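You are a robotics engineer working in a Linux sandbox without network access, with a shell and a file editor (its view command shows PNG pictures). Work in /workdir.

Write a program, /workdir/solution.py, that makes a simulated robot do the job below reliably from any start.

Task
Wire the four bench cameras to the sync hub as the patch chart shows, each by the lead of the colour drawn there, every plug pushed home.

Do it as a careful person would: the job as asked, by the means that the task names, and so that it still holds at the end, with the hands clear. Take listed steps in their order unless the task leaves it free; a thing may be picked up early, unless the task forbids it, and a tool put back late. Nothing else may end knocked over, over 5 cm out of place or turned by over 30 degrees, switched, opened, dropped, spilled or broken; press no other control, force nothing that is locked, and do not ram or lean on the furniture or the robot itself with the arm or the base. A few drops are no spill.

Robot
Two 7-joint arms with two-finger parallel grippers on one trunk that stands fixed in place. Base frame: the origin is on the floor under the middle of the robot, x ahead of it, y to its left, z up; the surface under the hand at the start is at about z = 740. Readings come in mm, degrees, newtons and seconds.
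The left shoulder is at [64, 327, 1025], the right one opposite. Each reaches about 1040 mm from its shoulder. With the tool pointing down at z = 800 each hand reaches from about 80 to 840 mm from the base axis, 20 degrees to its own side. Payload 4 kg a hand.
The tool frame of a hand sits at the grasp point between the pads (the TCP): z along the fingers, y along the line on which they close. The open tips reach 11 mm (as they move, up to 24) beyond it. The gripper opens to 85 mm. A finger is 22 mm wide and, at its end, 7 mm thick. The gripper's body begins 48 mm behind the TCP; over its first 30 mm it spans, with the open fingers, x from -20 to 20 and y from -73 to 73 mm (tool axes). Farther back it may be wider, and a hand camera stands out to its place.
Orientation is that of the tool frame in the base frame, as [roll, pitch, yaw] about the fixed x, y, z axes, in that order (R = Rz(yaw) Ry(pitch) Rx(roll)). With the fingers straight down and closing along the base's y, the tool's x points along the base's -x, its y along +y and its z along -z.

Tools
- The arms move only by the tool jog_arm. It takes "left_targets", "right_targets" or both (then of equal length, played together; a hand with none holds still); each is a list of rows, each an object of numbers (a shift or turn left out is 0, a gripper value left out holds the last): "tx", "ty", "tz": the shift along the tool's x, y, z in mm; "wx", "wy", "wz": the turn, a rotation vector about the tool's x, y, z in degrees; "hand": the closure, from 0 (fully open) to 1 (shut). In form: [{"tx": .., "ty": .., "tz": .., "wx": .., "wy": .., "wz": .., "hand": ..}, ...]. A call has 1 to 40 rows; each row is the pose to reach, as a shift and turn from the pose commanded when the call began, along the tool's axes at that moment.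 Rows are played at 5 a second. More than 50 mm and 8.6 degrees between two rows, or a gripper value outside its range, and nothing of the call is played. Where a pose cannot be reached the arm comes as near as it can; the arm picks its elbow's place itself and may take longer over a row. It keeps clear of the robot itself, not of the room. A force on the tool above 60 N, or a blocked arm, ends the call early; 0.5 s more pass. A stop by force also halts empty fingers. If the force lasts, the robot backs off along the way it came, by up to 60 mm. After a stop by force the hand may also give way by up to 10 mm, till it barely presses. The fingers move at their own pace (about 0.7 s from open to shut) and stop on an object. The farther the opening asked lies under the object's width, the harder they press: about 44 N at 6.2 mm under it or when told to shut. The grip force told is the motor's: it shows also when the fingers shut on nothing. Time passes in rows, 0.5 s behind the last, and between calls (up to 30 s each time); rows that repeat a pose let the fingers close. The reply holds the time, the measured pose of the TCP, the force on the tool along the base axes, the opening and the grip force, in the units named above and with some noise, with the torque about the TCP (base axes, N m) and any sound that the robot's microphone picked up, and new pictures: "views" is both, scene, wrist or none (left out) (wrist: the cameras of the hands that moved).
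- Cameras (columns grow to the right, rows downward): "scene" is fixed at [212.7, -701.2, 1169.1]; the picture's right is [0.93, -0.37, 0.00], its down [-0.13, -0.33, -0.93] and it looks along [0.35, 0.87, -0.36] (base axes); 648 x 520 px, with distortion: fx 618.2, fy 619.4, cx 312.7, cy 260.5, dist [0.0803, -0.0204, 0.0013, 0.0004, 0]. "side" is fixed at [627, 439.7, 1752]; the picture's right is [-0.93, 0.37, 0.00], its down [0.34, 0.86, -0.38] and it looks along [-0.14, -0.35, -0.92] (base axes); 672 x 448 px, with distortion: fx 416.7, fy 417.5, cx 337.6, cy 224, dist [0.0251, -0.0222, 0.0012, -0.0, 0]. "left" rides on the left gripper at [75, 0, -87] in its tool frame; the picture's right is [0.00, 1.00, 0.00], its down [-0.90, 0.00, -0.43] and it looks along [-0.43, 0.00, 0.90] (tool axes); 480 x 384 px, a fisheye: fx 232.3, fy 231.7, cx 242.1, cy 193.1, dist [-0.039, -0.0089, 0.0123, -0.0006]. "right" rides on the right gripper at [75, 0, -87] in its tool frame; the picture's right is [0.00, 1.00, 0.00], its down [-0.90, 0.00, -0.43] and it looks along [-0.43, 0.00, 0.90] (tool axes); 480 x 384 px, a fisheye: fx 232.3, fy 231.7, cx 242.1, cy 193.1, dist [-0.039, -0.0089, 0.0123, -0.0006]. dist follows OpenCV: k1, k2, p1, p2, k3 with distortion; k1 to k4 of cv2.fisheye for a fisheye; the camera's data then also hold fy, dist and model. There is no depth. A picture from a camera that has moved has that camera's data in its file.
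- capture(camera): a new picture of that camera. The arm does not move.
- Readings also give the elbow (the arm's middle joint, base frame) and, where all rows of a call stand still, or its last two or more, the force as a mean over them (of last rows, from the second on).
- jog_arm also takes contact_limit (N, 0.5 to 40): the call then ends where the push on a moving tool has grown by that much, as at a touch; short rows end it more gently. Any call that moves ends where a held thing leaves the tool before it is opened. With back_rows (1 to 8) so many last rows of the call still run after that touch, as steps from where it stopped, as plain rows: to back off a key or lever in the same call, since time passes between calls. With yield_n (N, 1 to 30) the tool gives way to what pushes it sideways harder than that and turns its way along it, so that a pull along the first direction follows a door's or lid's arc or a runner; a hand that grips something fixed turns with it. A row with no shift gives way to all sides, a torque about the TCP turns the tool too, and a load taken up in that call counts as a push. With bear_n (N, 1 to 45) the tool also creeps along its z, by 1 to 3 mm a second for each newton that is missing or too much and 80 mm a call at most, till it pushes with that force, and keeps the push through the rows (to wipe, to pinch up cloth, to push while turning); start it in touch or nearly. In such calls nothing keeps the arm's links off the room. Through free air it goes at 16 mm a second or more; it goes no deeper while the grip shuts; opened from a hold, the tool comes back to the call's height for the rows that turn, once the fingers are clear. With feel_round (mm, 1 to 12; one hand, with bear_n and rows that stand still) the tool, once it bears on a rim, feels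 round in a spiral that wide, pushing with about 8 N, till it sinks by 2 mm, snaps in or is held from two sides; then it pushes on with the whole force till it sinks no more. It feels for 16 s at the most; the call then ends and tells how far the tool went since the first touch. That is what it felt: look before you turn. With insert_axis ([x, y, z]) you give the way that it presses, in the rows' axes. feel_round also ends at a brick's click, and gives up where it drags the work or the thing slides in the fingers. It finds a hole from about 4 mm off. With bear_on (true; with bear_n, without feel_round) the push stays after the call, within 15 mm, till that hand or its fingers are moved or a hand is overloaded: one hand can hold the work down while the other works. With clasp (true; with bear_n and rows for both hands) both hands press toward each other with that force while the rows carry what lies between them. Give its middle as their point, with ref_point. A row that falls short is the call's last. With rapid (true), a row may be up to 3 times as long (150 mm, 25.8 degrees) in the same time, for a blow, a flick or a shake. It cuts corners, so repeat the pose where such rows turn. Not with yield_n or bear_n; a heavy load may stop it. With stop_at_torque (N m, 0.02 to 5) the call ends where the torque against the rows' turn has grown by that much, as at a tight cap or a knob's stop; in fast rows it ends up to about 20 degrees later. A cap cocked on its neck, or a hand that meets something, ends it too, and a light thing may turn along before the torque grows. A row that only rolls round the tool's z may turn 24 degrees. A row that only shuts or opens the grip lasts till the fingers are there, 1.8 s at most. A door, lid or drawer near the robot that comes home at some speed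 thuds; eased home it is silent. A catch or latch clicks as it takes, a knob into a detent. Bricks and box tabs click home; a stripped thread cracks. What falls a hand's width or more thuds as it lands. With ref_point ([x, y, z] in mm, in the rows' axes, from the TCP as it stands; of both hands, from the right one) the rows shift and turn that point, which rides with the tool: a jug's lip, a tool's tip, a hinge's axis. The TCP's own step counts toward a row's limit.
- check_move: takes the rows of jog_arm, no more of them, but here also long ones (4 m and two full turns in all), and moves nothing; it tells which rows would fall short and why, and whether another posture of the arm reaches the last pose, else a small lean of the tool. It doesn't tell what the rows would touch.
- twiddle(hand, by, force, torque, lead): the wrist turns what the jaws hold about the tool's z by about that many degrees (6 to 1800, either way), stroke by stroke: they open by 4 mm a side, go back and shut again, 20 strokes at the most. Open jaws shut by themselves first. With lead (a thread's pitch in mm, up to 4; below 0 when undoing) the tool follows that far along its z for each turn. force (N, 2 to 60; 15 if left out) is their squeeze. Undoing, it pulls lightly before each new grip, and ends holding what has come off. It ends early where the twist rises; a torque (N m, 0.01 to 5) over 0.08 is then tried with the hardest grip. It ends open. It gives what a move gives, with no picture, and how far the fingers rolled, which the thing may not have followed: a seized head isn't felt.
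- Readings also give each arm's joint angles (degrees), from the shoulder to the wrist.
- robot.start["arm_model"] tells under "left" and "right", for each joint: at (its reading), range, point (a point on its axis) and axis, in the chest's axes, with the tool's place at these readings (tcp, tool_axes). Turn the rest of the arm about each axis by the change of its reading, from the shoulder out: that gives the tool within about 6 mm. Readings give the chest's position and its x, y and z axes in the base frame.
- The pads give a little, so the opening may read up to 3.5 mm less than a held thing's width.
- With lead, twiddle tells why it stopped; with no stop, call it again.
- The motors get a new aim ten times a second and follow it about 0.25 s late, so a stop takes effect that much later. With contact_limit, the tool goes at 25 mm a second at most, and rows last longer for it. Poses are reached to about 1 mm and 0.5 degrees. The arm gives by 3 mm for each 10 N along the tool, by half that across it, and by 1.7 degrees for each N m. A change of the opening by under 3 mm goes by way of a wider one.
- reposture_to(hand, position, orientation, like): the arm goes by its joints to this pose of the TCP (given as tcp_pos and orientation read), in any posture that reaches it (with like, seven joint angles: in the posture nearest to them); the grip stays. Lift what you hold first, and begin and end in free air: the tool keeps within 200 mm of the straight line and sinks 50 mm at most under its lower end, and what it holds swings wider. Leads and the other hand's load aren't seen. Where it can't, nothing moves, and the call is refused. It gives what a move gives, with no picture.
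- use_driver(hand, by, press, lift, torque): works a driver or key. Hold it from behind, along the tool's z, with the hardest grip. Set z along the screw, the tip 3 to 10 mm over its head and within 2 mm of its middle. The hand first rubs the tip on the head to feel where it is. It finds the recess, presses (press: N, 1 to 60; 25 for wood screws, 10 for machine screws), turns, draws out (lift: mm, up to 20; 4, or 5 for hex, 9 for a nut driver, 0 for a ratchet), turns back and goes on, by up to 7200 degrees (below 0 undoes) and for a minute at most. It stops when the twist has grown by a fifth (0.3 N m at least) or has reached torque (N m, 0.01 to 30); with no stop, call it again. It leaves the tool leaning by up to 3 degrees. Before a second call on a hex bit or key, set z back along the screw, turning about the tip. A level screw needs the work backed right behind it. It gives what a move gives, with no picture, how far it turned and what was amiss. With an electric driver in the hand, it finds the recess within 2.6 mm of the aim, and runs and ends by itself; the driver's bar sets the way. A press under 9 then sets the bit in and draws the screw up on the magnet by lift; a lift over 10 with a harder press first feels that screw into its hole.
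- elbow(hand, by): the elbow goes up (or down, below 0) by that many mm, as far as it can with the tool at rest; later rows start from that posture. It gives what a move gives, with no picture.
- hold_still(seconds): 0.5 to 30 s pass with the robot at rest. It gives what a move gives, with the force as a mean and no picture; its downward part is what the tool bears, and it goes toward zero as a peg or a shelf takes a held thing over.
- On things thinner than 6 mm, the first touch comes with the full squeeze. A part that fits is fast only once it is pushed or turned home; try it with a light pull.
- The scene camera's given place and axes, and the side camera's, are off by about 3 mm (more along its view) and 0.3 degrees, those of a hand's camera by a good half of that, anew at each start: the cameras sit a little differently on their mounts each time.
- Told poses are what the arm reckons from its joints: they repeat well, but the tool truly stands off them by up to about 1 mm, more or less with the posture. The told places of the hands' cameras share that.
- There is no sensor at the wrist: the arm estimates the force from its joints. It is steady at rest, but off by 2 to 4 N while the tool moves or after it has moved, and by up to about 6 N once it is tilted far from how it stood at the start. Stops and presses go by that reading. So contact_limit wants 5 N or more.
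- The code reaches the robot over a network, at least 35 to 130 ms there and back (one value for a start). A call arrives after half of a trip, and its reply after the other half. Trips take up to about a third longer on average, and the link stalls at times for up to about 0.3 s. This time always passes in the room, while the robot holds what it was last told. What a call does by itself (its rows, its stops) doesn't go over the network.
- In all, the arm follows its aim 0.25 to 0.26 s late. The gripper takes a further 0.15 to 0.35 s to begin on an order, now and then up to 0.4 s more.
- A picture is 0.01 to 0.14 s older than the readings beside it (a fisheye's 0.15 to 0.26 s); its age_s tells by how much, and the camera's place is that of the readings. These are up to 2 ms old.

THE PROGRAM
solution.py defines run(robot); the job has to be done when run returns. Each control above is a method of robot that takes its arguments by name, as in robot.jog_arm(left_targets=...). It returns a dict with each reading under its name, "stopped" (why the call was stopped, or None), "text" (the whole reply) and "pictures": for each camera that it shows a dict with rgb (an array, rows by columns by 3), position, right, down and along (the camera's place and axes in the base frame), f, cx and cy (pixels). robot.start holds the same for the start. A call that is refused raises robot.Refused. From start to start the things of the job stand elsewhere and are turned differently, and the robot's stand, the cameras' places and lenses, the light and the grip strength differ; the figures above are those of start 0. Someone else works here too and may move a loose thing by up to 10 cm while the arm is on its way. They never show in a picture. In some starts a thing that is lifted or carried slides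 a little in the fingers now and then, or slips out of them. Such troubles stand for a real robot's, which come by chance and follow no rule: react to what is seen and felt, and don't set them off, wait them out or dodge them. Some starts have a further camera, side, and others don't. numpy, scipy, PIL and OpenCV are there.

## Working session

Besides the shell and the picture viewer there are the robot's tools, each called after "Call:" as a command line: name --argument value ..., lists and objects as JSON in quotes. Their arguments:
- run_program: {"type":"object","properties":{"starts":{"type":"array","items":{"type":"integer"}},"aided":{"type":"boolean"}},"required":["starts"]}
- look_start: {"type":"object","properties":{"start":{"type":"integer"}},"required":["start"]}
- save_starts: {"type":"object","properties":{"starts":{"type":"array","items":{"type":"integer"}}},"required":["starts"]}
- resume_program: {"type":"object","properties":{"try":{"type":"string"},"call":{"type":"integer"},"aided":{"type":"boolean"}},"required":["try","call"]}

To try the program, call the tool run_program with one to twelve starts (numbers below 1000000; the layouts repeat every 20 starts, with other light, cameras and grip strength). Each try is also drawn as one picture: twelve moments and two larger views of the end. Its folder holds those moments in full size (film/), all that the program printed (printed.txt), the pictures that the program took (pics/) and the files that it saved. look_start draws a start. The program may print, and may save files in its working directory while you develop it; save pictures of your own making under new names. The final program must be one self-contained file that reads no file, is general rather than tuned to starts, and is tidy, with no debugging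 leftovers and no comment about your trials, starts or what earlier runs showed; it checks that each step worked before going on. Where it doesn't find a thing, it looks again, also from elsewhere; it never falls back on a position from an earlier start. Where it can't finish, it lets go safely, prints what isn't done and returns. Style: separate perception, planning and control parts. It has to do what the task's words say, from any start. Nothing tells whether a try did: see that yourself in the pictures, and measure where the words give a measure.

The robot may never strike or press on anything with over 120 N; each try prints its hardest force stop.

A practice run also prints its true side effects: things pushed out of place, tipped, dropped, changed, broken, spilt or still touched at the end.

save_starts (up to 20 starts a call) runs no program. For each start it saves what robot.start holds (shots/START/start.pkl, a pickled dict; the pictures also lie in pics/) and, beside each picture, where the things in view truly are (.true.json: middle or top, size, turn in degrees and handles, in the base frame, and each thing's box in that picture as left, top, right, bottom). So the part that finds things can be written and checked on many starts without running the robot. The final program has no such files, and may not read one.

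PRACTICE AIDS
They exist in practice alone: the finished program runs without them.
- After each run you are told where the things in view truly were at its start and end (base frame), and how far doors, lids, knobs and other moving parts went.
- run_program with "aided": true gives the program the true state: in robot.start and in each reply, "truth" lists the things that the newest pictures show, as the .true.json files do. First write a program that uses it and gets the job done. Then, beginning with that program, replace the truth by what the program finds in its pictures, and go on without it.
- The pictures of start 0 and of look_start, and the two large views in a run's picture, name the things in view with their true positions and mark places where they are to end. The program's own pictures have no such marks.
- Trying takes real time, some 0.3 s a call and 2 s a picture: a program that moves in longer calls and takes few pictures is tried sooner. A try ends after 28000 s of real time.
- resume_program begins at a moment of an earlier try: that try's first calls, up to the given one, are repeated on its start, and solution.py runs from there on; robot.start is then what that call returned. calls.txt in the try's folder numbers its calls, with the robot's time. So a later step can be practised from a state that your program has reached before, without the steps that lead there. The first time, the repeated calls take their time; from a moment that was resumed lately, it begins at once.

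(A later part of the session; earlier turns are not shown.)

```bash
cd /workdir; cat parts/80_job.py
```

```text
# ======================================================================================
# Control: the job
# ======================================================================================


class Station:
    """Both hands at the bench; one works while the other waits high up on its own side."""

    def __init__(self, robot):
        self.hands = {side: Hand(robot, side) for side in SIDES}
        self.hub = None

    def vantage(self, hand, back, out, up, tilt=0.0, yaw=0.0):
        """The tool pose that puts a hand's camera so far before, beside and above the hub's ports."""
        return tool_for_camera(self.hub.world([-back, out * hand.sign, up]), self.hub.yaw + yaw * hand.sign, tilt)

    def waiting_pose(self, hand):
        return self.vantage(hand, 200, 300, 330)

    def park(self, *hands):
        for hand in hands:
            if hand.pose.gap(self.waiting_pose(hand))[0] > 5:
                hand.move(self.waiting_pose(hand), rest=2)
                hand.unwind()

    def use(self, side):
        self.park(*(hand for hand in self.hands.values() if hand.side != side))
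        return self.hands[side]

    def look(self, side, *vantage, opening=None):
        hand = self.use(side)
        return hand.look_from(self.vantage(hand, *vantage), opening)

    def leave(self):
        """Lay down whatever is still held, and take both hands clear."""
        if self.hub:
            bench = BenchMap(self.hub)
            for hand in self.hands.values():
                hand.let_go((-110, bench.cell(hand.pose).imag, 0))
            self.park(*self.hands.values())

    def heard(self, sound):
        return sum(hand.heard[sound] for hand in self.hands.values())


class Survey:
    """Finds the hub, the cameras and the chart's wiring, looking from more places if it must."""

    def __init__(self, station):
        self.station = station

    @staticmethod
    def _look_until(what, rounds, find):
        views = []
        for new_views in rounds:
            views += new_views
            for some in (new_views, views):
                found = find(some)
                if found:
                    return found
        raise Stuck(f"{what} could not be made out")

    def find_hub(self):
        def find(views):
            score, hub = hub_pattern().search(views, Pose.level([640, 0, SOCKET_Z]), 220, 360,
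                                              (-12, -6, 0, 6, 12))[0]
            return score > 0.5 and hub

        hands = sorted(self.station.hands.values(), key=lambda hand: hand.sign * hand.pose.p[1])
        rounds = ([hand.look_from(tool_for_camera([x, y * hand.sign, z], 0, tilt), FULL_OPENING) for hand in hands]
                  for x, y, z, tilt in ((350, 170, 1080, 28), (420, 140, 1020, 25), (330, 260, 1020, 25)))
        return self._look_until("the hub", rounds, find)

    def _sides(self):
        """The sides, beginning with the one whose hand can make room for the other."""
        return sorted(SIDES, key=lambda side: SIDES[side] * self.station.hub.p[1])

    def find_cameras(self):
        def find(views):
            found = camera_pattern().search(views, self.station.hub, 30, 420, (0,), count=len(LETTERS))
            if len(found) < len(LETTERS) or found[-1][0] < 0.4:
                return None
            poses = [Pose.level(pose.p, self.station.hub.yaw) for _, pose in found]
            cameras, worst = assign_letters(views, poses, camera_pattern)
            return worst > 0.3 and cameras

        rounds = ([self.station.look(side, *vantage) for side in self._sides() for vantage in vantages]
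                  for vantages in ([(190, 230, 190, 20)], [(170, 310, 140, 15), (170, 170, 140, 15)]))
        return self._look_until("the cameras", rounds, find)

    def read_wiring(self):
        def find(views):
            around = Pose.level(self.station.hub.world([220, 0, CHART_Z - SOCKET_Z]), self.station.hub.yaw)
            score, chart = chart_pattern().search(views, around, 100, 200, np.arange(-24, 25, 8))[0]
            return score > 0.55 and read_chart(views, chart)

        rounds = ([self.station.look(side, *vantage)]
                  for vantage in ((130, 130, 330, 58, -5), (110, 60, 300, 62), (170, 150, 320, 55, -10))
                  for side in self._sides()[::-1])
        return self._look_until("the chart", rounds, find)

    def calibrate(self, side, cameras):
        """Let a hand look closely at the hub and at the cameras on its side."""
        station, hand = self.station, self.station.hands[side]
        outs = {letter: hand.sign * station.hub.local(pose.p)[1] for letter, pose in cameras.items()}
        own = {letter: cameras[letter] for letter in sorted(cameras, key=outs.get, reverse=True) if outs[letter] > 0}
        views = []
        for back, up in ((165, 105), (150, 125)):
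            vantages = [(back, outs[letter], up, 15) for letter in own]
            vantages += [(back, 15, up, 15), (back - 25, -15, up + 45, 8, 25)]
            views += [station.look(side, *vantage) for vantage in vantages]
            miss = hand.calibration.fit(views, {"hub": station.hub, **own})
            if miss < 0.3 and set(own) <= set(hand.calibration.fixtures):
                return
        raise Stuck(f"the sockets could not be made out with the {side} hand")

    def run(self):
        """Returns the wiring, as {letter: (colour, port)}."""
        for hand in self.station.hands.values():
            hand.unwind()
        self.station.hub = self.find_hub()
        self.station.use(self._sides()[1])
        cameras = self.find_cameras()
        wiring = self.read_wiring()
        for side in self._sides()[::-1]:
            self.calibrate(side, cameras)
        self.station.hub = self.station.hands["left"].calibration.fixtures["hub"]
        return wiring


@dataclass
class Find:
    """What the pictures show of a lead: which of its sockets it is in, its loose plugs, its cells."""

    seated: dict
    loose: list
    cells: np.ndarray

    @property
    def whole(self):
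        return len(self.seated) + len(self.loose) == 2 and len(self.cells) > 0


class Job:
    """Looks at the bench, plans, makes the plan's first move, and so on till all plugs are home."""

    MOST_MOVES = 60
    VANTAGES = ((200, 300, 330), (190, 90, 230), (240, 380, 230), (290, 200, 260))

    def __init__(self, station, wiring):
        self.station, self.hands = station, station.hands
        self.bench = BenchMap(station.hub)
        self.sockets, self.known = {}, {}
        for letter, (colour, port) in wiring.items():
            for name in (letter, str(port)):
                sides = [side for side, hand in self.hands.items() if hand.socket(name)]
                self.known[name] = (self.bench.place(self.hands[sides[0]].socket(name)), sides)
            self.sockets[colour] = tuple(sorted((letter, str(port)), key=lambda name: -self._socket_y(name)))
        reaches = {side: hand.reach for side, hand in self.hands.items()}
        self.planner, self.tug_planner = Planner(reaches, self.bench, self.known), TugPlanner(reaches, self.bench)
        self.views, self.finds = [], {}
        self.pairs, self.lifted = {}, None
        self.home = set()
        self.failed_picks = Counter()
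        self.pops = 0  # how often a plug had been heard to come out before the last inspection

    def undone(self):
        return [f"the {colour} lead to {'camera' if name in LETTERS else 'port'} {name}"
                for colour, names in self.sockets.items() for name in names if name not in self.home]

    def _socket_y(self, name):
        return self.known[name][0][1]

    def _find(self, colour):
        sockets = {name: self.hands[self.known[name][1][0]].socket(name) for name in self.sockets[colour]}
        seated = {name: pose for name, pose in sockets.items() if shows_plug(self.views, colour, pose)}
        found = distinct_plugs([plug for view in self.views if len(seated) < 2
                                for plug in find_plugs(view, colour, self.bench, seated.values())])
        return Find(seated, [pose for _, pose in found[:2 - len(seated)]],
                    lead_cells(self.views, colour, self.bench, seated.values()))

    def _look_at_bench(self):
        """Find the leads, looking from more places while a plug doesn't show."""
        self.views, self.finds = [], {}
        self.station.park(*self.hands.values())
        for vantage in self.VANTAGES:
            self.views += [self.station.look(side, *vantage) for side in SIDES]
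            for colour in self.sockets:
                if colour not in self.finds or not self.finds[colour].whole:
                    self.finds[colour] = self._find(colour)
            if all(find.whole for find in self.finds.values()):
                break
        self.home &= {name for find in self.finds.values() for name in find.seated}

    def _lead(self, colour):
        find, names = self.finds[colour], self.sockets[colour]
        leftward = sum(pose.R[:, 1] for pose in find.loose) + self.bench.frame.R[:, 1]
        loose = sorted(find.loose, key=lambda pose: pose.p @ leftward)
        places = [self.known[name][0] if name in find.seated else self.bench.place(loose.pop()) for name in names]
        return Lead(colour, names, tuple(places), tuple(name in find.seated for name in names))

    def _cover(self, leads):
        """How each lead covers the others' loose plugs."""
        cover = np.zeros((len(leads), 2, len(leads)))
        for index, end, other in np.ndindex(cover.shape):
            if other != index and not leads[index].seated[end]:
                plug = self.bench.plug_at(leads[index].places[end])
                view = min(self.views, key=lambda v: np.linalg.norm(v.pose.p - plug.p))
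                cover[index, end, other] = plug_cover(view, leads[other].colour, plug)
        return cover

    def _pair(self, first, second):
        """How two leads lie on one another: as seen where that is plain, else as their plugs have passed."""
        colours = first.colour, second.colour
        places, seated = first.places + second.places, first.seated + second.seated
        ys, contact = tuple(place[1] for place in places), close_to(*(self.finds[c].cells for c in colours), 10)
        if not len(contact):
            pair = Pair.seen(ys, seated, [places.index(min(places)) // 2])._replace(upper=None)
        elif colours not in self.pairs or (Pair(ys).gap > 0 and not any(seated)):
            y = contact.imag.mean()
            view = self.station.look("left" if y > 0 else "right", 250, abs(y), 200)
            pair = Pair.seen(ys, seated, upper_leads(view, colours, self.bench))
        else:
            plugs = list(itertools.product(colours, (LEFT, RIGHT)))
            pair = self.pairs[colours].now(ys, seated, plugs.index(self.lifted) if self.lifted in plugs else None)
        self.pairs[colours] = pair
        return pair

    def _obstacles(self):
        return Obstacles(self.bench, map(self._socket_y, LETTERS),
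                         [self._socket_y(name) for find in self.finds.values() for name in find.seated])

    def _hemmed_in(self, lead, end):
        """Whether a plug lies under the cable that hangs from its other end, or where no hand gets at it."""
        plug, obstacles = self.bench.plug_at(lead.places[end]), self._obstacles()
        if lead.seated[1 - end]:
            hanging = trace_cable(self.finds[lead.colour].cells, lead.places[1 - end])[:int(130 / TRACE_STEP)]
            if len(close_to(hanging, along_plugs(lead.places[end], -BODY_LENGTH / 2), 18)):
                return True
        grips = (Grip(tilt).with_room(plug, obstacles, hand.reach, self.bench)
                 for tilt in (15, 5) for hand in self.hands.values())
        return not (self.planner.in_reach(lead.places[end]) and any(grips))

    def _tug(self, colour, place=None):
        """Draw a plug at a place, or one that doesn't show, into the open; returns whether that was tried."""
        find = self.finds[colour]
        if not len(find.cells):
            return False
        course = trace_cable(find.cells, place) if place else []
        if len(course) * TRACE_STEP < 80:
            ends = [end for end in map(self.bench.place, (*find.seated.values(), *find.loose)) if end != place]
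            course = trace_cable(find.cells, ends[0] if ends else rear_place(find.cells))[::-1]
        others = np.concatenate([other.cells for other in self.finds.values() if other is not find])
        anchors = [self.bench.cell(pose) for pose in find.seated.values()]
        leftward = self.sockets[colour][RIGHT] in find.seated if anchors else course[0].imag > course[-1].imag
        tug = self.tug_planner.plan(colour, find.cells, course, others, anchors, 1 if leftward else -1,
                                    self._obstacles())
        if tug:
            self.failed_picks[colour, LEFT] = self.failed_picks[colour, RIGHT] = 0
            hand = self.station.use(tug.side)
            try:
                hand.tug(tug)
            except Setback as setback:
                print(f"Setback: {setback}.")
                hand.withdraw()
        return bool(tug)

    def _make(self, move, lead, other_courses):
        hand, plug = self.station.use(move.side), (move.colour, move.end)
        try:
            hand.pick(lead.colour, self.bench.plug_at(lead.places[move.end]), move.grip,
                      self.finds[lead.colour].seated.values(), self._obstacles())
            self.failed_picks[plug], self.lifted = 0, plug
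            self.planner.note_moved(move)
            if move.socket:
                hand.plug_in(hand.socket(move.socket))
                self.home.add(move.socket)
            else:
                hand.put_down(move.spot)
        except Setback as setback:
            print(f"Setback: {setback}.")
            if self.lifted != plug:
                self.failed_picks[plug] += 0.5 if isinstance(setback, Slip) else 1
            self.planner.note_setback(move)
            hand.let_go(self.planner.refuge(move, lead, other_courses))

    def _advance(self):
        """Free a plug that doesn't show or can't be taken, or else make the best move."""
        if any(self._tug(colour) for colour, find in self.finds.items() if not find.whole):
            return
        colours = [colour for colour, find in self.finds.items() if find.whole]
        leads = [self._lead(colour) for colour in colours]
        courses = np.array([spread_over(self.finds[colour].cells, COURSE_POINTS) for colour in colours])
        pairs = {(i, k): self._pair(leads[i], leads[k]) for i, k in itertools.combinations(range(len(leads)), 2)}
        self.lifted = None
        moves = self.planner.plan(leads, courses, self._cover(leads), pairs) if leads else ()
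        for lead, end in itertools.product(leads, (LEFT, RIGHT)):
            if lead.seated[end]:
                continue
            hindered = not moves or self.failed_picks[lead.colour, end] > 1 or self._hemmed_in(lead, end)
            if hindered and self._tug(lead.colour, lead.places[end]):
                return
        if not moves:
            raise Stuck("no plug that is still loose is in sight and in reach")
        index = colours.index(moves[0].colour)
        self._make(moves[0], leads[index], np.delete(courses, index, axis=0))

    def _inspect(self):
        """Look closely at every plug in its socket, and push home any that isn't."""
        self.home.clear()
        doubted, self.pops = self.station.heard("pop") > self.pops, self.station.heard("pop")
        for side, hand in self.hands.items():
            for colour, name in ((colour, name) for colour, names in self.sockets.items() for name in names):
                out = hand.sign * self._socket_y(name)
                if out > 0:
                    try:
                        hand.see_home(colour, hand.socket(name),
                                      self.station.look(side, 150, out, 165, 15, opening=2 * Hand.RELEASE), doubted)
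                        self.home.add(name)
                    except Setback as setback:
                        print(f"Setback: {setback}.")
                        hand.withdraw()

    def run(self):
        for _ in range(self.MOST_MOVES):
            self._look_at_bench()
            if any(len(find.seated) < 2 for find in self.finds.values()):
                self._advance()
                continue
            self._inspect()
            if not self.undone():
                return
        raise Stuck("too many moves have failed")


def run(robot):
    station, job = Station(robot), None
    try:
        job = Job(station, Survey(station).run())
        job.run()
    except (Stuck, robot.Refused) as reason:
        print(f"Giving up: {reason}.")
    finally:
        station.leave()
    undone = job.undone() if job else ["all four leads"]
    print("Not done: " + ", ".join(undone) + "." if undone else "All four cameras are wired as the chart shows.")
```

```bash
cd /workdir; cat parts/65_order.py
```

```text
# ======================================================================================
# Planning: the order of the moves
# ======================================================================================

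EASY_SPAN, MAX_SPAN = 355.0, 405.0  # plugs farther apart than this drag each other a little, and a lot
LEFT, RIGHT = 0, 1
COURSE_POINTS = 32
BULB = np.array([0, -0.24, 0, -0.25, 0, 0.12])  # the waves, in radians, in the heading of a cable at ease


def resting_yaw(end, spot, other):
    """The heading that its cable gives a plug at a spot: the farther from the other plug, the more outward."""
    outward = 1 if end == LEFT else -1
    dx, dy = (spot[0] - other[0]) * outward, (spot[1] - other[1]) * outward
    return 0.5 * math.degrees(math.atan2(-dx, dy)) + outward * (0.29 * math.hypot(dx, dy) - 40)


def place_at(spot, yaw, limit):
    """A plug's place, with its heading held within a limit and rounded to 15 degrees."""
    return round(spot[0]), round(spot[1]), 15 * round(max(-limit, min(yaw, limit)) / 15)


class Lead(NamedTuple):
    """For a lead's left and right plug: its socket, its place and whether it is in that socket.

    The left plug gets the left socket, so that the cable neither twists nor loops.
    """

    colour: str
    sockets: tuple
    places: tuple
    seated: tuple

    def after(self, end, place, seated):
        """The lead once a plug is at a place; the cable turns and draws the other plug if that is loose."""
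        other, other_seated = self.places[1 - end], self.seated[1 - end]
        if not other_seated:
            share = max(1 - EASY_SPAN / math.dist(place[:2], other[:2]), 0)
            spot = [stays + share * (goes - stays) for stays, goes in zip(other[:2], place)]
            other = place_at(spot, 0.78 * resting_yaw(1 - end, other, place) + 0.22 * other[2], 75)
        order = 1 if end == LEFT else -1
        return Lead(self.colour, self.sockets, (place, other)[::order], (seated, other_seated)[::order])

    def allows(self, end, place):
        """Whether one plug can go to a place while the other stays where it is."""
        other = self.places[1 - end]
        in_order = (place[1] - other[1]) * (1 if end == LEFT else -1) > 30
        return in_order and 70 < math.dist(place[:2], other[:2]) < MAX_SPAN


@dataclass(frozen=True)
class Move:
    """A hand takes one end of a lead to its socket, or else lays it down at a spot."""

    colour: str
    end: int
    side: str
    grip: Grip
    spot: tuple
    socket: str


def along_plugs(places, distances):
    """Points, as x + iy, at so many mm ahead of the fronts of plugs at places."""
    places = np.asarray(places, float)
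    return places[..., :1] + 1j * places[..., 1:2] + np.exp(1j * np.radians(places[..., 2:])) * distances


def lead_courses(places):
    """Points, as x + iy, along leads that bend from their own bulb shape as little as their plugs allow."""
    places = np.asarray(places, float)
    plugs = along_plugs(places, np.linspace(NOSE_LENGTH, -BODY_LENGTH - BOOT_LENGTH, 4))
    first, last = np.radians(places[:, LEFT, 2:]), np.radians(places[:, RIGHT, 2:])
    share, orders = (np.arange(COURSE_POINTS - 8) + 0.5) / (COURSE_POINTS - 8), np.arange(1, 7)
    waves = np.sin(np.pi * np.outer(orders, share))
    unstrained = first + np.pi + (last - first + np.pi) * share + BULB @ waves
    bends, amounts = waves / np.sqrt(orders)[:, None], np.zeros((len(places), len(orders)))
    for _ in range(10):
        steps = np.exp(1j * (unstrained + amounts @ bends)) * CABLE_LENGTH / len(share)
        effect = 1j * steps @ bends.T
        needed = (plugs[:, RIGHT, -1] - plugs[:, LEFT, -1] - steps.sum(axis=1) + (effect * amounts).sum(axis=1))
        effect, needed = (np.stack([z.real, z.imag], axis=1) for z in (effect, needed[:, None]))
        pull = np.linalg.solve(effect @ effect.swapaxes(1, 2) + 100 * np.eye(2), needed)
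        amounts += np.clip((effect * pull).sum(axis=1) - amounts, -0.5, 0.5)
    return np.hstack([plugs[:, LEFT], plugs[:, LEFT, -1:] + steps.cumsum(axis=1), plugs[:, RIGHT]])


def likely_cover(courses, middles):
    """From 0 to 1: how likely leads along courses lie in the way of taking plugs."""
    return np.clip((48 - np.abs(courses - middles).min(axis=-1, initial=np.inf)) / 38, 0, 1) ** 2


def likely_swept(before, courses, middles):
    """From 0 to 1: how likely a cable pushes plugs along as its points slide from before to those of courses."""
    ways = courses - before
    shares = np.clip(((middles - before) * ways.conj()).real / (np.abs(ways) ** 2 + 1), 0.2, 0.8)
    near = np.clip((20 - np.abs(before + shares * ways - middles)) / 10, 0, 1)
    return (near * np.minimum(np.abs(ways) / 60, 1)).max(axis=-1)


@dataclass
class Outlook:
    """The bench after some moves.

    cover[lead, end, other] tells how another lead hides a plug. pairs holds each two leads' Pair
    by their indices, and snags what that pair is still likely to cost.
    """

    leads: tuple
    courses: np.ndarray
    cover: np.ndarray
    pairs: dict
    snags: dict
    moves: tuple = ()
    cost: float = 0.0
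    estimate: float = 0.0

    @property
    def loose(self):
        return sum(lead.seated.count(False) for lead in self.leads)


class Planner:
    """Searches for few moves that seat all plugs without burying, dragging or hooking a lead.

    A plug that no one hand can take to its socket is first laid down where the other reaches it,
    and one that lies where another lead is to run is first moved aside.
    """

    BEAMS, SPOTS_KEPT = (70, 200), 2
    FAIR_COST = 4.5  # of seating one plug; a dearer plan calls for a wider search
    MOST_LAID_DOWN = 3  # moves in a row that seat no plug
    SPOTS = list(itertools.product((-70, -110, -150, -190, -230), range(-416, 417, 32)))
    ASKEWS = 0, 10, 20, -20
    TILT_COSTS = {15: 0.0, 5: 0.15, -5: 0.3, -15: 0.4}
    COVER_COST, PERCH_COST, SWEEP_COST = 7.0, 4.0, 2.0
    ASIDE_COST, DETOUR_COST, WAIT_COST, WAY_COST = 0.8, 3.0, 0.4, 1 / 600
    LIFTED_POINTS = 9  # of a lead's course, next to the plug that is carried

    def __init__(self, reaches, bench, sockets):
        """sockets gives, by name, each socket's place and the sides that know it closely."""
        self.reaches, self.bench, self.sockets = reaches, bench, sockets
        self.setbacks, self.times_moved = Counter(), Counter()

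    def note_moved(self, move):
        self.times_moved[move.colour, move.end] += 1

    def note_setback(self, move):
        self.setbacks[move.colour, move.end, move.side, move.grip.tilt] += 1

    @lru_cache(maxsize=None)
    def _grips(self, place, askews=(0,), height=BODY_HEIGHT / 2):
        """The grips with which the hands reach a plug at a place, by (side, tilt)."""
        plug, found = self.bench.plug_at(place, height), {}
        for (side, reach), tilt, askew in itertools.product(self.reaches.items(), self.TILT_COSTS, askews):
            if (side, tilt) in found or reach.sign * place[1] < -ZONE or (tilt < 0 and place[0] > -70):
                continue
            grip = Grip(tilt, askew * reach.sign)
            if reach.reaches(self.bench.frame, grip.on(plug), grip.on(plug).moved(HOVER * UP)):
                found[side, tilt] = grip
        return found

    @lru_cache(maxsize=20000)
    def _ways(self, start, spot=None, socket=None):
        """The sides and grips that take a plug from a place to a spot or into a socket."""
        if socket:
            place, sides = self.sockets[socket]
            ends = [way for way in self._grips(place, height=SOCKET_HEIGHT) if way[0] in sides]
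        else:
            ends = self._grips(spot)
        return [(side, grip) for (side, tilt), grip in self._grips(start, self.ASKEWS).items()
                if (side, tilt) in ends]

    def _goals(self, lead):
        return [self.sockets[name][0] for name in lead.sockets]

    @lru_cache(maxsize=10000)
    def _detours(self, lead):
        """How often, at the least, a plug of a lead has yet to be laid down on its way."""
        loose, goals = [end for end in (LEFT, RIGHT) if not lead.seated[end]], self._goals(lead)
        direct = [end for end in loose if self._ways(lead.places[end], socket=lead.sockets[end])]
        ready = len(loose) < 2 or any(lead.allows(end, goals[end]) for end in direct)
        return max(len(loose) - len(direct), int(not ready))

    @lru_cache(maxsize=10000)
    def _cost_left(self, lead):
        """About what it takes to seat the rest of a lead, were no other lead in the way."""
        way = sum(math.dist(place[:2], goal[:2]) for place, goal in zip(lead.places, self._goals(lead)))
        return lead.seated.count(False) + self.DETOUR_COST * self._detours(lead) + self.WAY_COST * way

    def _options(self, lead, end):
        """Each move of one plug, with the lead after it and its own cost."""
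        def way_cost(way):
            side, grip = way
            setbacks = self.setbacks[lead.colour, end, side, grip.tilt]
            return self.TILT_COSTS[grip.tilt] + 0.01 * abs(grip.askew) + 0.4 * setbacks

        targets = [(self._goals(lead)[end], lead.sockets[end])]
        targets += [(place_at(spot, resting_yaw(end, spot, lead.places[1 - end]), 45), None) for spot in self.SPOTS]
        options = []
        for place, socket in targets:
            spot, length = None if socket else place, math.dist(lead.places[end][:2], place[:2])
            allowed = (lead.allows(end, place) or lead.seated[1 - end]) if socket else (
                lead.allows(end, place) and length > 45)
            ways = self._ways(lead.places[end], spot, socket) if allowed else []
            if ways:
                way, after = min(ways, key=way_cost), lead.after(end, place, bool(socket))
                span = math.dist(*(place[:2] for place in after.places))
                cost = 1 + way_cost(way) + self.WAY_COST * length + max(span - 320, 0) / 200
                cost += self.ASIDE_COST * bool(spot) * (1 + self.times_moved[lead.colour, end])
                options.append((Move(lead.colour, end, *way, spot, socket), after, cost))
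        return options

    def _pair_goals(self, leads, key):
        return tuple(goal[1] for index in key for goal in self._goals(leads[index]))

    def _pair_steps(self, outlook, index, end, afters):
        """For each pair that a lead is in, what each of its moves makes of that pair."""
        targets, steps = [(after.places[end][1], after.seated[end]) for after in afters], {}
        for key, pair in outlook.pairs.items():
            if index in key:
                goals, plug = self._pair_goals(outlook.leads, key), 2 * key.index(index) + end
                by_target = {target: pair_step(pair, goals, plug, *target) for target in set(targets)}
                steps[key] = [by_target[target] for target in targets]
        return steps

    def _waiting(self, outlook, index):
        """How many other leads have a plug that was laid down and is still loose."""
        moved = {*self.times_moved, *((move.colour, move.end) for move in outlook.moves)}
        return sum(any((lead.colour, end) in moved and not lead.seated[end] for end in (LEFT, RIGHT))
                   for k, lead in enumerate(outlook.leads) if k != index)

    def _swept(self, outlook, index, end, before, courses):
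        """How many loose plugs of other leads each move of one plug is likely to push along."""
        places = [place for k, lead in enumerate(outlook.leads) if k != index
                  for place, seated in zip(lead.places, lead.seated) if not seated]
        low = slice(self.LIFTED_POINTS, None) if end == LEFT else slice(-self.LIFTED_POINTS)
        middles = along_plugs(np.reshape(places, (-1, 3)), -BODY_LENGTH / 2)
        return likely_swept(before[low], courses[:, None, low], middles).sum(axis=1)

    def _followers(self, outlook, index, end, options, before, courses):
        """The outlooks after the most promising moves of one plug."""
        moves, afters, costs = zip(*options)
        middles = along_plugs([lead.places for lead in outlook.leads], -BODY_LENGTH / 2)
        moved = along_plugs([after.places[end] for after in afters], -BODY_LENGTH / 2)
        cover = np.repeat(outlook.cover[None], len(moves), axis=0)
        from_moved, from_kept = (np.abs(middles - middles[index, k])[..., 0] for k in (end, 1 - end))
        following = np.maximum(from_kept / (from_kept + from_moved + 1) - 0.4, 0)
        staying = 1 - np.abs(moved - middles[index, end])[:, None] * following / 20
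        cover[:, :, :, index] = np.maximum(likely_cover(courses[:, None, None], middles),
                                           staying * outlook.cover[:, :, index])
        cover[:, index, end] = likely_cover(outlook.courses, moved[:, None])
        cover[:, index, :, index] = 0
        seated = np.repeat([[lead.seated for lead in outlook.leads]], len(moves), axis=0)
        seated[:, index] = [after.seated for after in afters]
        cover[seated] = 0

        overhang = np.maximum(-BENCH_DEPTH - courses.real.min(axis=1), 0) / 100
        steps = self._pair_steps(outlook, index, end, afters)
        snags_now, snags_left = sum((np.array([step[1:] for step in row]).T for row in steps.values()),
                                    np.zeros((2, len(moves))))
        costs = (outlook.cost + np.array(costs) + overhang + snags_now + self.WAIT_COST * self._waiting(outlook, index)
                 + self.COVER_COST * outlook.cover[index, end].max()
                 + self.PERCH_COST * cover[:, index, end].max(axis=1)
                 + self.SWEEP_COST * self._swept(outlook, index, end, before, courses))
        others = (sum(self._cost_left(lead) for k, lead in enumerate(outlook.leads) if k != index)
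                  + sum(snag for key, snag in outlook.snags.items() if key not in steps))
        lasting = np.where(seated.all(axis=2), 1.0, 0.4)[:, None, None]
        estimates = (costs + list(map(self._cost_left, afters)) + others + snags_left
                     + self.COVER_COST * (cover * lasting).max(axis=3).sum(axis=(1, 2)))
        kinds = {}
        for k in np.argsort(estimates):
            kinds.setdefault((moves[k].socket, self._detours(afters[k])), []).append(k)
        for k in (k for kind in kinds.values() for k in kind[:self.SPOTS_KEPT]):
            leads, all_courses = list(outlook.leads), outlook.courses.copy()
            leads[index], all_courses[index] = afters[k], courses[k]
            pairs = {**outlook.pairs, **{key: row[k][0] for key, row in steps.items()}}
            snags = {**outlook.snags, **{key: row[k][2] for key, row in steps.items()}}
            yield Outlook(tuple(leads), all_courses, cover[k].copy(), pairs, snags, outlook.moves + (moves[k],),
                          costs[k], estimates[k])

    def _varied(self, outlooks, count):
        """The most promising outlooks, with only a few that have moved the same plugs."""
        groups = {}
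        for outlook in sorted(outlooks, key=lambda o: o.estimate):
            moved = frozenset((move.colour, move.end, move.socket) for move in outlook.moves)
            group = groups.setdefault((moved, tuple(map(self._detours, outlook.leads))), {})
            if len(group) < 2:
                group.setdefault(outlook.leads, outlook)
        kept = [outlook for group in groups.values() for outlook in group.values()]
        return sorted(kept, key=lambda o: o.estimate)[:count]

    def in_reach(self, place):
        return bool(self._grips(place, self.ASKEWS))

    def refuge(self, move, lead, other_courses):
        """A clear spot where the hand that makes a move can lay the plug down if that move fails."""
        place = lead.places[move.end]
        spots = [place] + [option.spot for option, _, _ in self._options(lead, move.end)
                           if option.spot and (move.side, move.grip.tilt) in self._grips(option.spot)]
        middles = along_plugs(spots, -BODY_LENGTH / 2)
        costs = (self.COVER_COST * likely_cover(other_courses, middles[:, None]).max(axis=1, initial=0)
                 + np.abs(middles - middles[0])[:, 0] / 150)
        return spots[costs.argmin()]

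    def _search(self, start, width):
        """The best outlook that a beam search of some width gets to, seating one more plug each round."""
        @lru_cache(maxsize=150)
        def options(lead, end):
            found = self._options(lead, end)
            courses = lead_courses([lead.places] + [after.places for _, after, _ in found])
            return found and (found, courses[0], courses[1:])

        beam = [start]
        while beam:
            best, one_more_seated = beam[0], []
            for _ in range(1 + self.MOST_LAID_DOWN):
                followers = [follower for outlook in beam for index, lead in enumerate(outlook.leads)
                             for end in (LEFT, RIGHT) if not lead.seated[end] and options(lead, end)
                             for follower in self._followers(outlook, index, end, *options(lead, end))]
                one_more_seated += [f for f in followers if f.moves[-1].socket]
                beam = self._varied([f for f in followers if f.moves[-1].spot], width)
            beam = self._varied(one_more_seated, width)
        return best

    def plan(self, leads, courses, cover, pairs):
        """The moves of the best plan found, which may stop short of the whole job."""
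        snags = {key: pair_snags(pair, self._pair_goals(leads, key)) for key, pair in pairs.items()}
        start = Outlook(tuple(leads), courses, cover, pairs, snags)
        for width in self.BEAMS:
            best = self._search(start, width)
            if not best.loose and best.cost < self.FAIR_COST * start.loose:
                break
        return best.moves
```

```bash
cd /workdir; cat parts/60_plan.py parts/67_tug.py parts/70_arm.py; ls runs | tail -15; ls runs/028_start186 | head -30
```

```text
# ======================================================================================
# Planning: reach and grips
# ======================================================================================

ELBOW_ROOM = 530.0  # how far to the side of the hub an elbow may go
ZONE = 130.0  # how far beyond the hub's middle a hand may go
HOVER = 75.0  # how far above a plug a hand stops to look at it


class Reach:
    """Which tool poses an arm reaches with its elbow up, and how far out the elbow has to go."""

    def __init__(self, start, side):
        model = start["arm_model"][side]
        chest = Pose(np.array(start["chest position"], float), np.array(start["chest axes"], float).T)
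        self.sign = SIDES[side]
        self.shoulder, elbow, wrist = chest.world(model["point"])[1::2]
        self.upper, self.fore = np.linalg.norm(elbow - self.shoulder), np.linalg.norm(wrist - elbow)
        self.hand = np.linalg.norm(chest.world(model["tcp"]) - wrist)

    def elbow_out(self, tool):
        """The least distance of the elbow to the arm's own side; infinite if out of reach."""
        wrist = tool.world([0, 0, -self.hand])
        length = np.linalg.norm(wrist - self.shoulder)
        if not 270 < length < self.upper + self.fore - 22:
            return np.inf
        axis = (wrist - self.shoulder) / length
        along = (self.upper ** 2 - self.fore ** 2 + length ** 2) / (2 * length)
        up = unit(UP - axis * axis[2])
        swing = np.radians(np.arange(0, 71, 2.5))[:, None]
        elbows = self.shoulder + along * axis + np.sqrt(self.upper ** 2 - along ** 2) * (
            np.cos(swing) * up + np.sin(swing) * self.sign * np.cross(up, axis))
        forearm = unit(wrist - elbows) @ tool.R
        roll = np.degrees(np.arctan2(-self.sign * forearm[:, 1], -forearm[:, 0])) % 360
        within_limits = (roll > 10) & (roll < 220) & (forearm[:, 2] > np.cos(np.radians(110)))
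        return (self.sign * elbows[within_limits, 1]).min(initial=np.inf)

    def reaches(self, hub, *tools):
        return all(self.elbow_out(tool) - self.sign * hub.p[1] < ELBOW_ROOM for tool in tools)


class Obstacles:
    """The fronts of the fixtures and the plugs in their sockets, for a hand that comes from above."""

    def __init__(self, bench, camera_ys, seated_ys):
        columns = [(0, y, 70) for y in range(-112, 113, 8)]
        columns += [(x, y + side, top) for y in camera_ys for side in range(-32, 33, 8)
                    for x, top in ((0, 62), (25, 142))]
        columns += [(x, y + side, 49) for y in seated_ys for side in (-7, 7) for x in range(-48, 0, 8)]
        self.points = bench.frame.world([(x, y, z) for x, y, top in columns for z in range(top, 0, -10)])

    def clear_of(self, tool, opening):
        points = tool.local(self.points)
        depth = np.interp(points[:, 2], [-20, -5], [21, FINGER_WIDTH / 2 + 1])
        width = opening / 2 + np.interp(points[:, 2], [-48, -12, FINGER_REACH], [48, 28, FINGER_THICKNESS + 2])
        in_gripper = (np.abs(points[:, 0]) < depth) & (np.abs(points[:, 1]) < width)
        return not (in_gripper | (np.linalg.norm(points - CAMERA_IN_TOOL, axis=1) < 40)).any()


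@dataclass(frozen=True)
class Grip:
    """How the fingers take a plug: leaning by tilt, and askew of it till they have closed."""

    tilt: float = 15.0
    askew: float = 0.0

    @property
    def tool(self):
        """The tool's pose in the frame of the held plug, with the tips just off the table."""
        sin, cos = np.sin(np.radians(self.tilt)), np.cos(np.radians(self.tilt))
        back = 3.0 + 0.15 * abs(15 - self.tilt) + FINGER_REACH * sin + FINGER_WIDTH / 2 * cos
        up = 1.5 + FINGER_REACH * cos + FINGER_WIDTH / 2 * abs(sin) - BODY_HEIGHT / 2
        return Pose(np.array([-back, 0, up]), tool_axes(0, self.tilt))

    @property
    def opening(self):
        return 26.0 + 0.35 * abs(self.askew)

    def on(self, plug):
        """The tool's pose for taking a plug."""
        middle = plug.shifted(x=-BODY_LENGTH / 2)
        return Pose.level(middle.p, plug.yaw + self.askew).shifted(x=BODY_LENGTH / 2) @ self.tool

    def with_room(self, plug, obstacles, reach, bench):
        """This grip, or one turned askew as far as it takes to clear the obstacles; None if none does."""
        for grip in (self, *(replace(self, askew=askew) for askew in (0, 8, -8, 16, -16, 24, -24))):
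            tool = grip.on(plug)
            if obstacles.clear_of(tool, grip.opening) and (grip is self or reach.reaches(bench.frame, tool)):
                return grip
        return None


# ======================================================================================
# Planning: freeing a plug by its cable
# ======================================================================================


@dataclass
class Tug:
    """A hand takes a cable at one tool pose and draws it through others, so that its plug follows."""

    colour: str
    side: str
    start: Pose
    path: list

    OPENING = 16.0


class TugPlanner:
    """Finds where to take a cable and where to draw it so that its plug comes to lie in the open.

    A pull is (cost, the fingers' heading, their stops); a stop is (point, height, turn so far).
    """

    PULLS = list(itertools.product((60, 90, 130), (0, 30, -30, 60, -60, 90, -90), (0, 45, -45, 90, -90)))
    STIFF_LENGTH = 70.0  # a plug turns with the fingers if they hold its cable this near to its front
    BEND_RADIUS = 25.0  # a cable that is bent more tightly flings its plug aside when it is let go

    def __init__(self, reaches, bench):
        self.reaches, self.bench = reaches, bench
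        self.tried = []

    def _holds(self, cells, course, others, anchors):
        """Bits of cable on the table, as (cost, way from the plug's front, middle, direction away from it)."""
        ways = TRACE_STEP * np.arange(len(course))
        for k in np.flatnonzero((ways >= 60) & (ways < min(330, ways[-1] - 10)))[::2]:
            bit = close_to(cells, course[k:k + 1], 7)
            if len(bit) < 5:
                continue
            middle, away = bit.mean(), np.exp(1j * np.angle(course[k + 2] - course[k - 2]))
            if middle.real > 8 - BENCH_DEPTH and all(abs(middle - anchor) > 100 for anchor in anchors):
                room = np.abs(np.r_[others, course[np.abs(ways - ways[k]) > 40]] - middle).min()
                tries = sum(abs(middle - earlier) < 15 for earlier in self.tried)
                yield ways[k] / 120 + np.clip((22 - room) / 3, 0, 5) + tries, ways[k], middle, away

    def _strained(self, way, point, away, anchors):
        """Whether too little cable is left between the fingers and a socket for an easy bend."""
        spans = np.array(anchors) - point
        bends = np.abs(np.angle(spans / away))
        return (np.abs(spans) + self.BEND_RADIUS * (bends - np.sin(bends)) > LEAD_LENGTH - way).any()

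    def _drags(self, cells, course, others, anchors):
        """The pulls that drag a plug over the table."""
        def astray(point, nearest, farthest):
            return max(point.real - nearest, farthest - point.real, abs(point.imag) - 430, 0) / 25

        for cost, way, middle, away in self._holds(cells, course, others, anchors):
            for length, swing, spin in self.PULLS:
                goal, turned = middle + length * away * np.exp(1j * np.radians(swing)), np.exp(1j * np.radians(spin))
                if (goal.real < 15 - BENCH_DEPTH or (spin and way > self.STIFF_LENGTH)
                        or self._strained(way, goal, away * turned, anchors)):
                    continue
                to_front = (course[0] - middle) * turned
                if way > self.STIFF_LENGTH:
                    to_front = (course[0] - goal) * min((0.3 * abs(to_front) + 0.7 * way) / abs(course[0] - goal), 1)
                body = goal + to_front * (1 - BODY_LENGTH / 2 / abs(to_front))
                outcome = (3 * likely_cover(others, body) + astray(body, -70, -240) + astray(goal, -60, -250)
                           + max(abs(np.angle(to_front, deg=True)) - 45, 0) / 40
                           + max(50 - abs(goal + to_front - course[0]), 0) / 10)
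                effort = length / 200 + abs(swing) / 100 + abs(spin) / 150
                stops = (middle, 0, 0), (0.8 * middle + 0.2 * goal, 15, 0.2 * spin), (goal, 15, spin)
                yield cost + outcome + effort, np.angle(away, deg=True), stops

    def _hauls(self, cells, course, others, anchors, outward):
        """The pulls that lift a plug from below the table's edge and swing it in, to the outward side."""
        hanging = np.full(max(int(LEAD_LENGTH / TRACE_STEP) - len(course), 0), course[0])
        for cost, way, middle, away in self._holds(cells, np.r_[hanging, course], others, anchors):
            heading, home = np.angle(away, deg=True), course[-1].imag
            spin, height = wrap(-90 * outward - heading), min(0.8 * way, 170)
            yield cost, heading, ((middle, 0, 0), (complex(-150, (middle.imag + home) / 2), height, spin / 2),
                                  (complex(-150, home + 125 * outward), height, spin),
                                  (complex(-220, home + 50 * outward), 30, spin))

    def _tool(self, point, height, yaw):
        place = self.bench.frame.world([point.real, point.imag, FINGER_REACH + 0.3 + height])
        return Pose(place, tool_axes(self.bench.frame.yaw + yaw, 0))

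    def plan(self, colour, cells, course, others, anchors, outward, obstacles):
        """The best tug, or None. course is the lead's trace from the plug on; outward is 1 for a left plug."""
        lead = cells, course, others, anchors
        hangs = course[0].real < 10 - BENCH_DEPTH and len(close_to(cells, course, 15)) > 0.85 * len(cells)
        pulls = self._hauls(*lead, outward) if hangs else self._drags(*lead)
        for _, heading, stops in sorted(pulls, key=lambda pull: pull[0]):
            sides = sorted(SIDES, key=lambda side: -SIDES[side] * stops[0][0].imag)
            for side, yaw in itertools.product(sides, sorted((wrap(heading), wrap(heading + 180)), key=abs)):
                tools = [self._tool(point, height, yaw + spin) for point, height, spin in stops]
                if (all(abs(yaw + spin) <= 110 and SIDES[side] * point.imag > -ZONE for point, _, spin in stops)
                        and all(obstacles.clear_of(tool, Tug.OPENING) for tool in tools)
                        and self.reaches[side].reaches(self.bench.frame, *tools, tools[0].moved(HOVER * UP))):
                    self.tried.append(stops[0][0])
                    return Tug(colour, side, tools[0], tools[1:])
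        return None


# ======================================================================================
# Control: one arm
# ======================================================================================

WORK_POSTURE = [-10, 20, -40, 90, 15, 75, 150]
MOST_ROWS = 40


class Setback(Exception):
    """A step failed in a way that a new look and a new plan may mend."""


class Slip(Setback):
    """A plug that was held has left the fingers."""


class Stuck(Exception):
    """The job can't go on."""


def closure(opening):
    return float(np.interp(opening, [0, 15, 26, 43, 60, 85], [1, 0.82, 0.7, 0.5, 0.3, 0]))


class Arm:
    """Moves one hand by poses in the base frame and takes its pictures."""

    def __init__(self, robot, side):
        self.robot, self.side, self.sign = robot, side, SIDES[side]
        self.reply = robot.start
        self.reach = Reach(robot.start, side)
        self.calibration = Calibration()
        self.heard = Counter()
        self.shut = False

    def _call(self, control, **arguments):
        reply = getattr(self.robot, control)(**arguments)
        self.reply = {**self.reply, **reply}
        for sounds in re.findall(r"^heard(.*)", reply["text"], re.MULTILINE):
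            self.heard.update(re.findall(r"\w+", sounds))
        return not reply["stopped"]

    def _reading(self, name):
        return self.reply[f"{self.side}_{name}"]

    @property
    def pose(self):
        return Pose(np.array(self._reading("tcp_pos"), float), turn("xyz", self._reading("orientation")))

    @property
    def force(self):
        return np.array(self._reading("contact_force"), float)

    @property
    def joints(self):
        return np.array(self._reading("joint angles"), float)

    @property
    def elbow(self):
        return np.array(self._reading("elbow"), float)

    @property
    def opening(self):
        return float(self._reading("width"))

    def _steps(self, path, step, spin):
        """Poses along a path, no more than a step and a spin apart."""
        poses = []
        for start, goal in zip((self.pose, *path), path):
            distance, angle = start.gap(goal)
            count = int(max(1, np.ceil(distance / step), np.ceil(angle / spin)))
            poses += [start.toward(goal, k / count) for k in range(1, count + 1)]
        return poses

    def _row(self, pose, opening):
        change = self.pose.inverse() @ pose
        values = [*change.p, *Rotation.from_matrix(change.R).as_rotvec(degrees=True)]
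        row = dict(zip(("tx", "ty", "tz", "wx", "wy", "wz"), map(float, values)))
        return row if opening is None else {**row, "hand": closure(opening)}

    def _play(self, rows, **options):
        return self._call("jog_arm", **{f"{self.side}_targets": rows}, **options)

    def move(self, *path, step=40.0, spin=8.0, opening=None, rest=0, **options):
        """Go through the poses and stay for so many rows; returns whether nothing stopped the hand."""
        poses = self._steps(path, step, spin)
        poses += poses[-1:] * rest
        return all(self._play([self._row(pose, opening) for pose in poses[k:k + MOST_ROWS]], **options)
                   for k in range(0, len(poses), MOST_ROWS))

    def go(self, *path, **options):
        """Move through free air, and make sure that the hand got there."""
        if not self.move(*path, **options):
            raise Setback(f"the {self.side} hand was stopped: {self.reply['stopped']}")
        distance, angle = self.pose.gap(path[-1])
        if distance > 8 or angle > 5:
            raise Setback(f"the {self.side} hand fell short of its goal")

    def settle(self, goal, tolerance=1.0):
        """Take out what the motors left of the way to a pose."""
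        for _ in range(3):
            distance, angle = self.pose.gap(goal)
            if distance + 0.5 * angle < tolerance:
                break
            self.move(goal, rest=1)

    def grip(self, opening):
        self.shut = opening < BODY_HEIGHT
        self._play([{"hand": closure(opening)}] * 3)

    def unwind(self):
        """Take the posture with the elbow up and the wrist in mid range, unless the arm has it."""
        if self.joints[1] < 0 or self.joints[6] < 0:
            with suppress(self.robot.Refused):
                self._call("reposture_to", hand=self.side, position=self.pose.p.tolist(),
                           orientation=[180, 0, 180], like=WORK_POSTURE)

    def look(self):
        self._call("capture", camera=self.side)
        return View(self.reply["pictures"][self.side], self.pose, self.opening).correct(self.calibration.mount)

    def look_from(self, tool, opening=None):
        if self.pose.gap(tool)[0] > 5 or opening is not None:
            self.move(tool, opening=opening, rest=2)
        return self.look()
027_start177
027_start178
027_start179
028_start180
028_start181
028_start182
028_start183
028_start184
028_start186
028_start188
028_start189
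028_start193
028_start194
028_start196
028_start198
cal.pkl
calls.txt
film
film.png
log.txt
pics
printed.txt
solution.py
v001.pkl
v002.pkl
v003.pkl
v004.pkl
v005.pkl
v006.pkl
v007.pkl
v008.pkl
v009.pkl
v010.pkl
v011.pkl
v012.pkl
v013.pkl
v014.pkl
v015.pkl
v016.pkl
v017.pkl
v018.pkl
v019.pkl
v020.pkl
v021.pkl
v022.pkl
```

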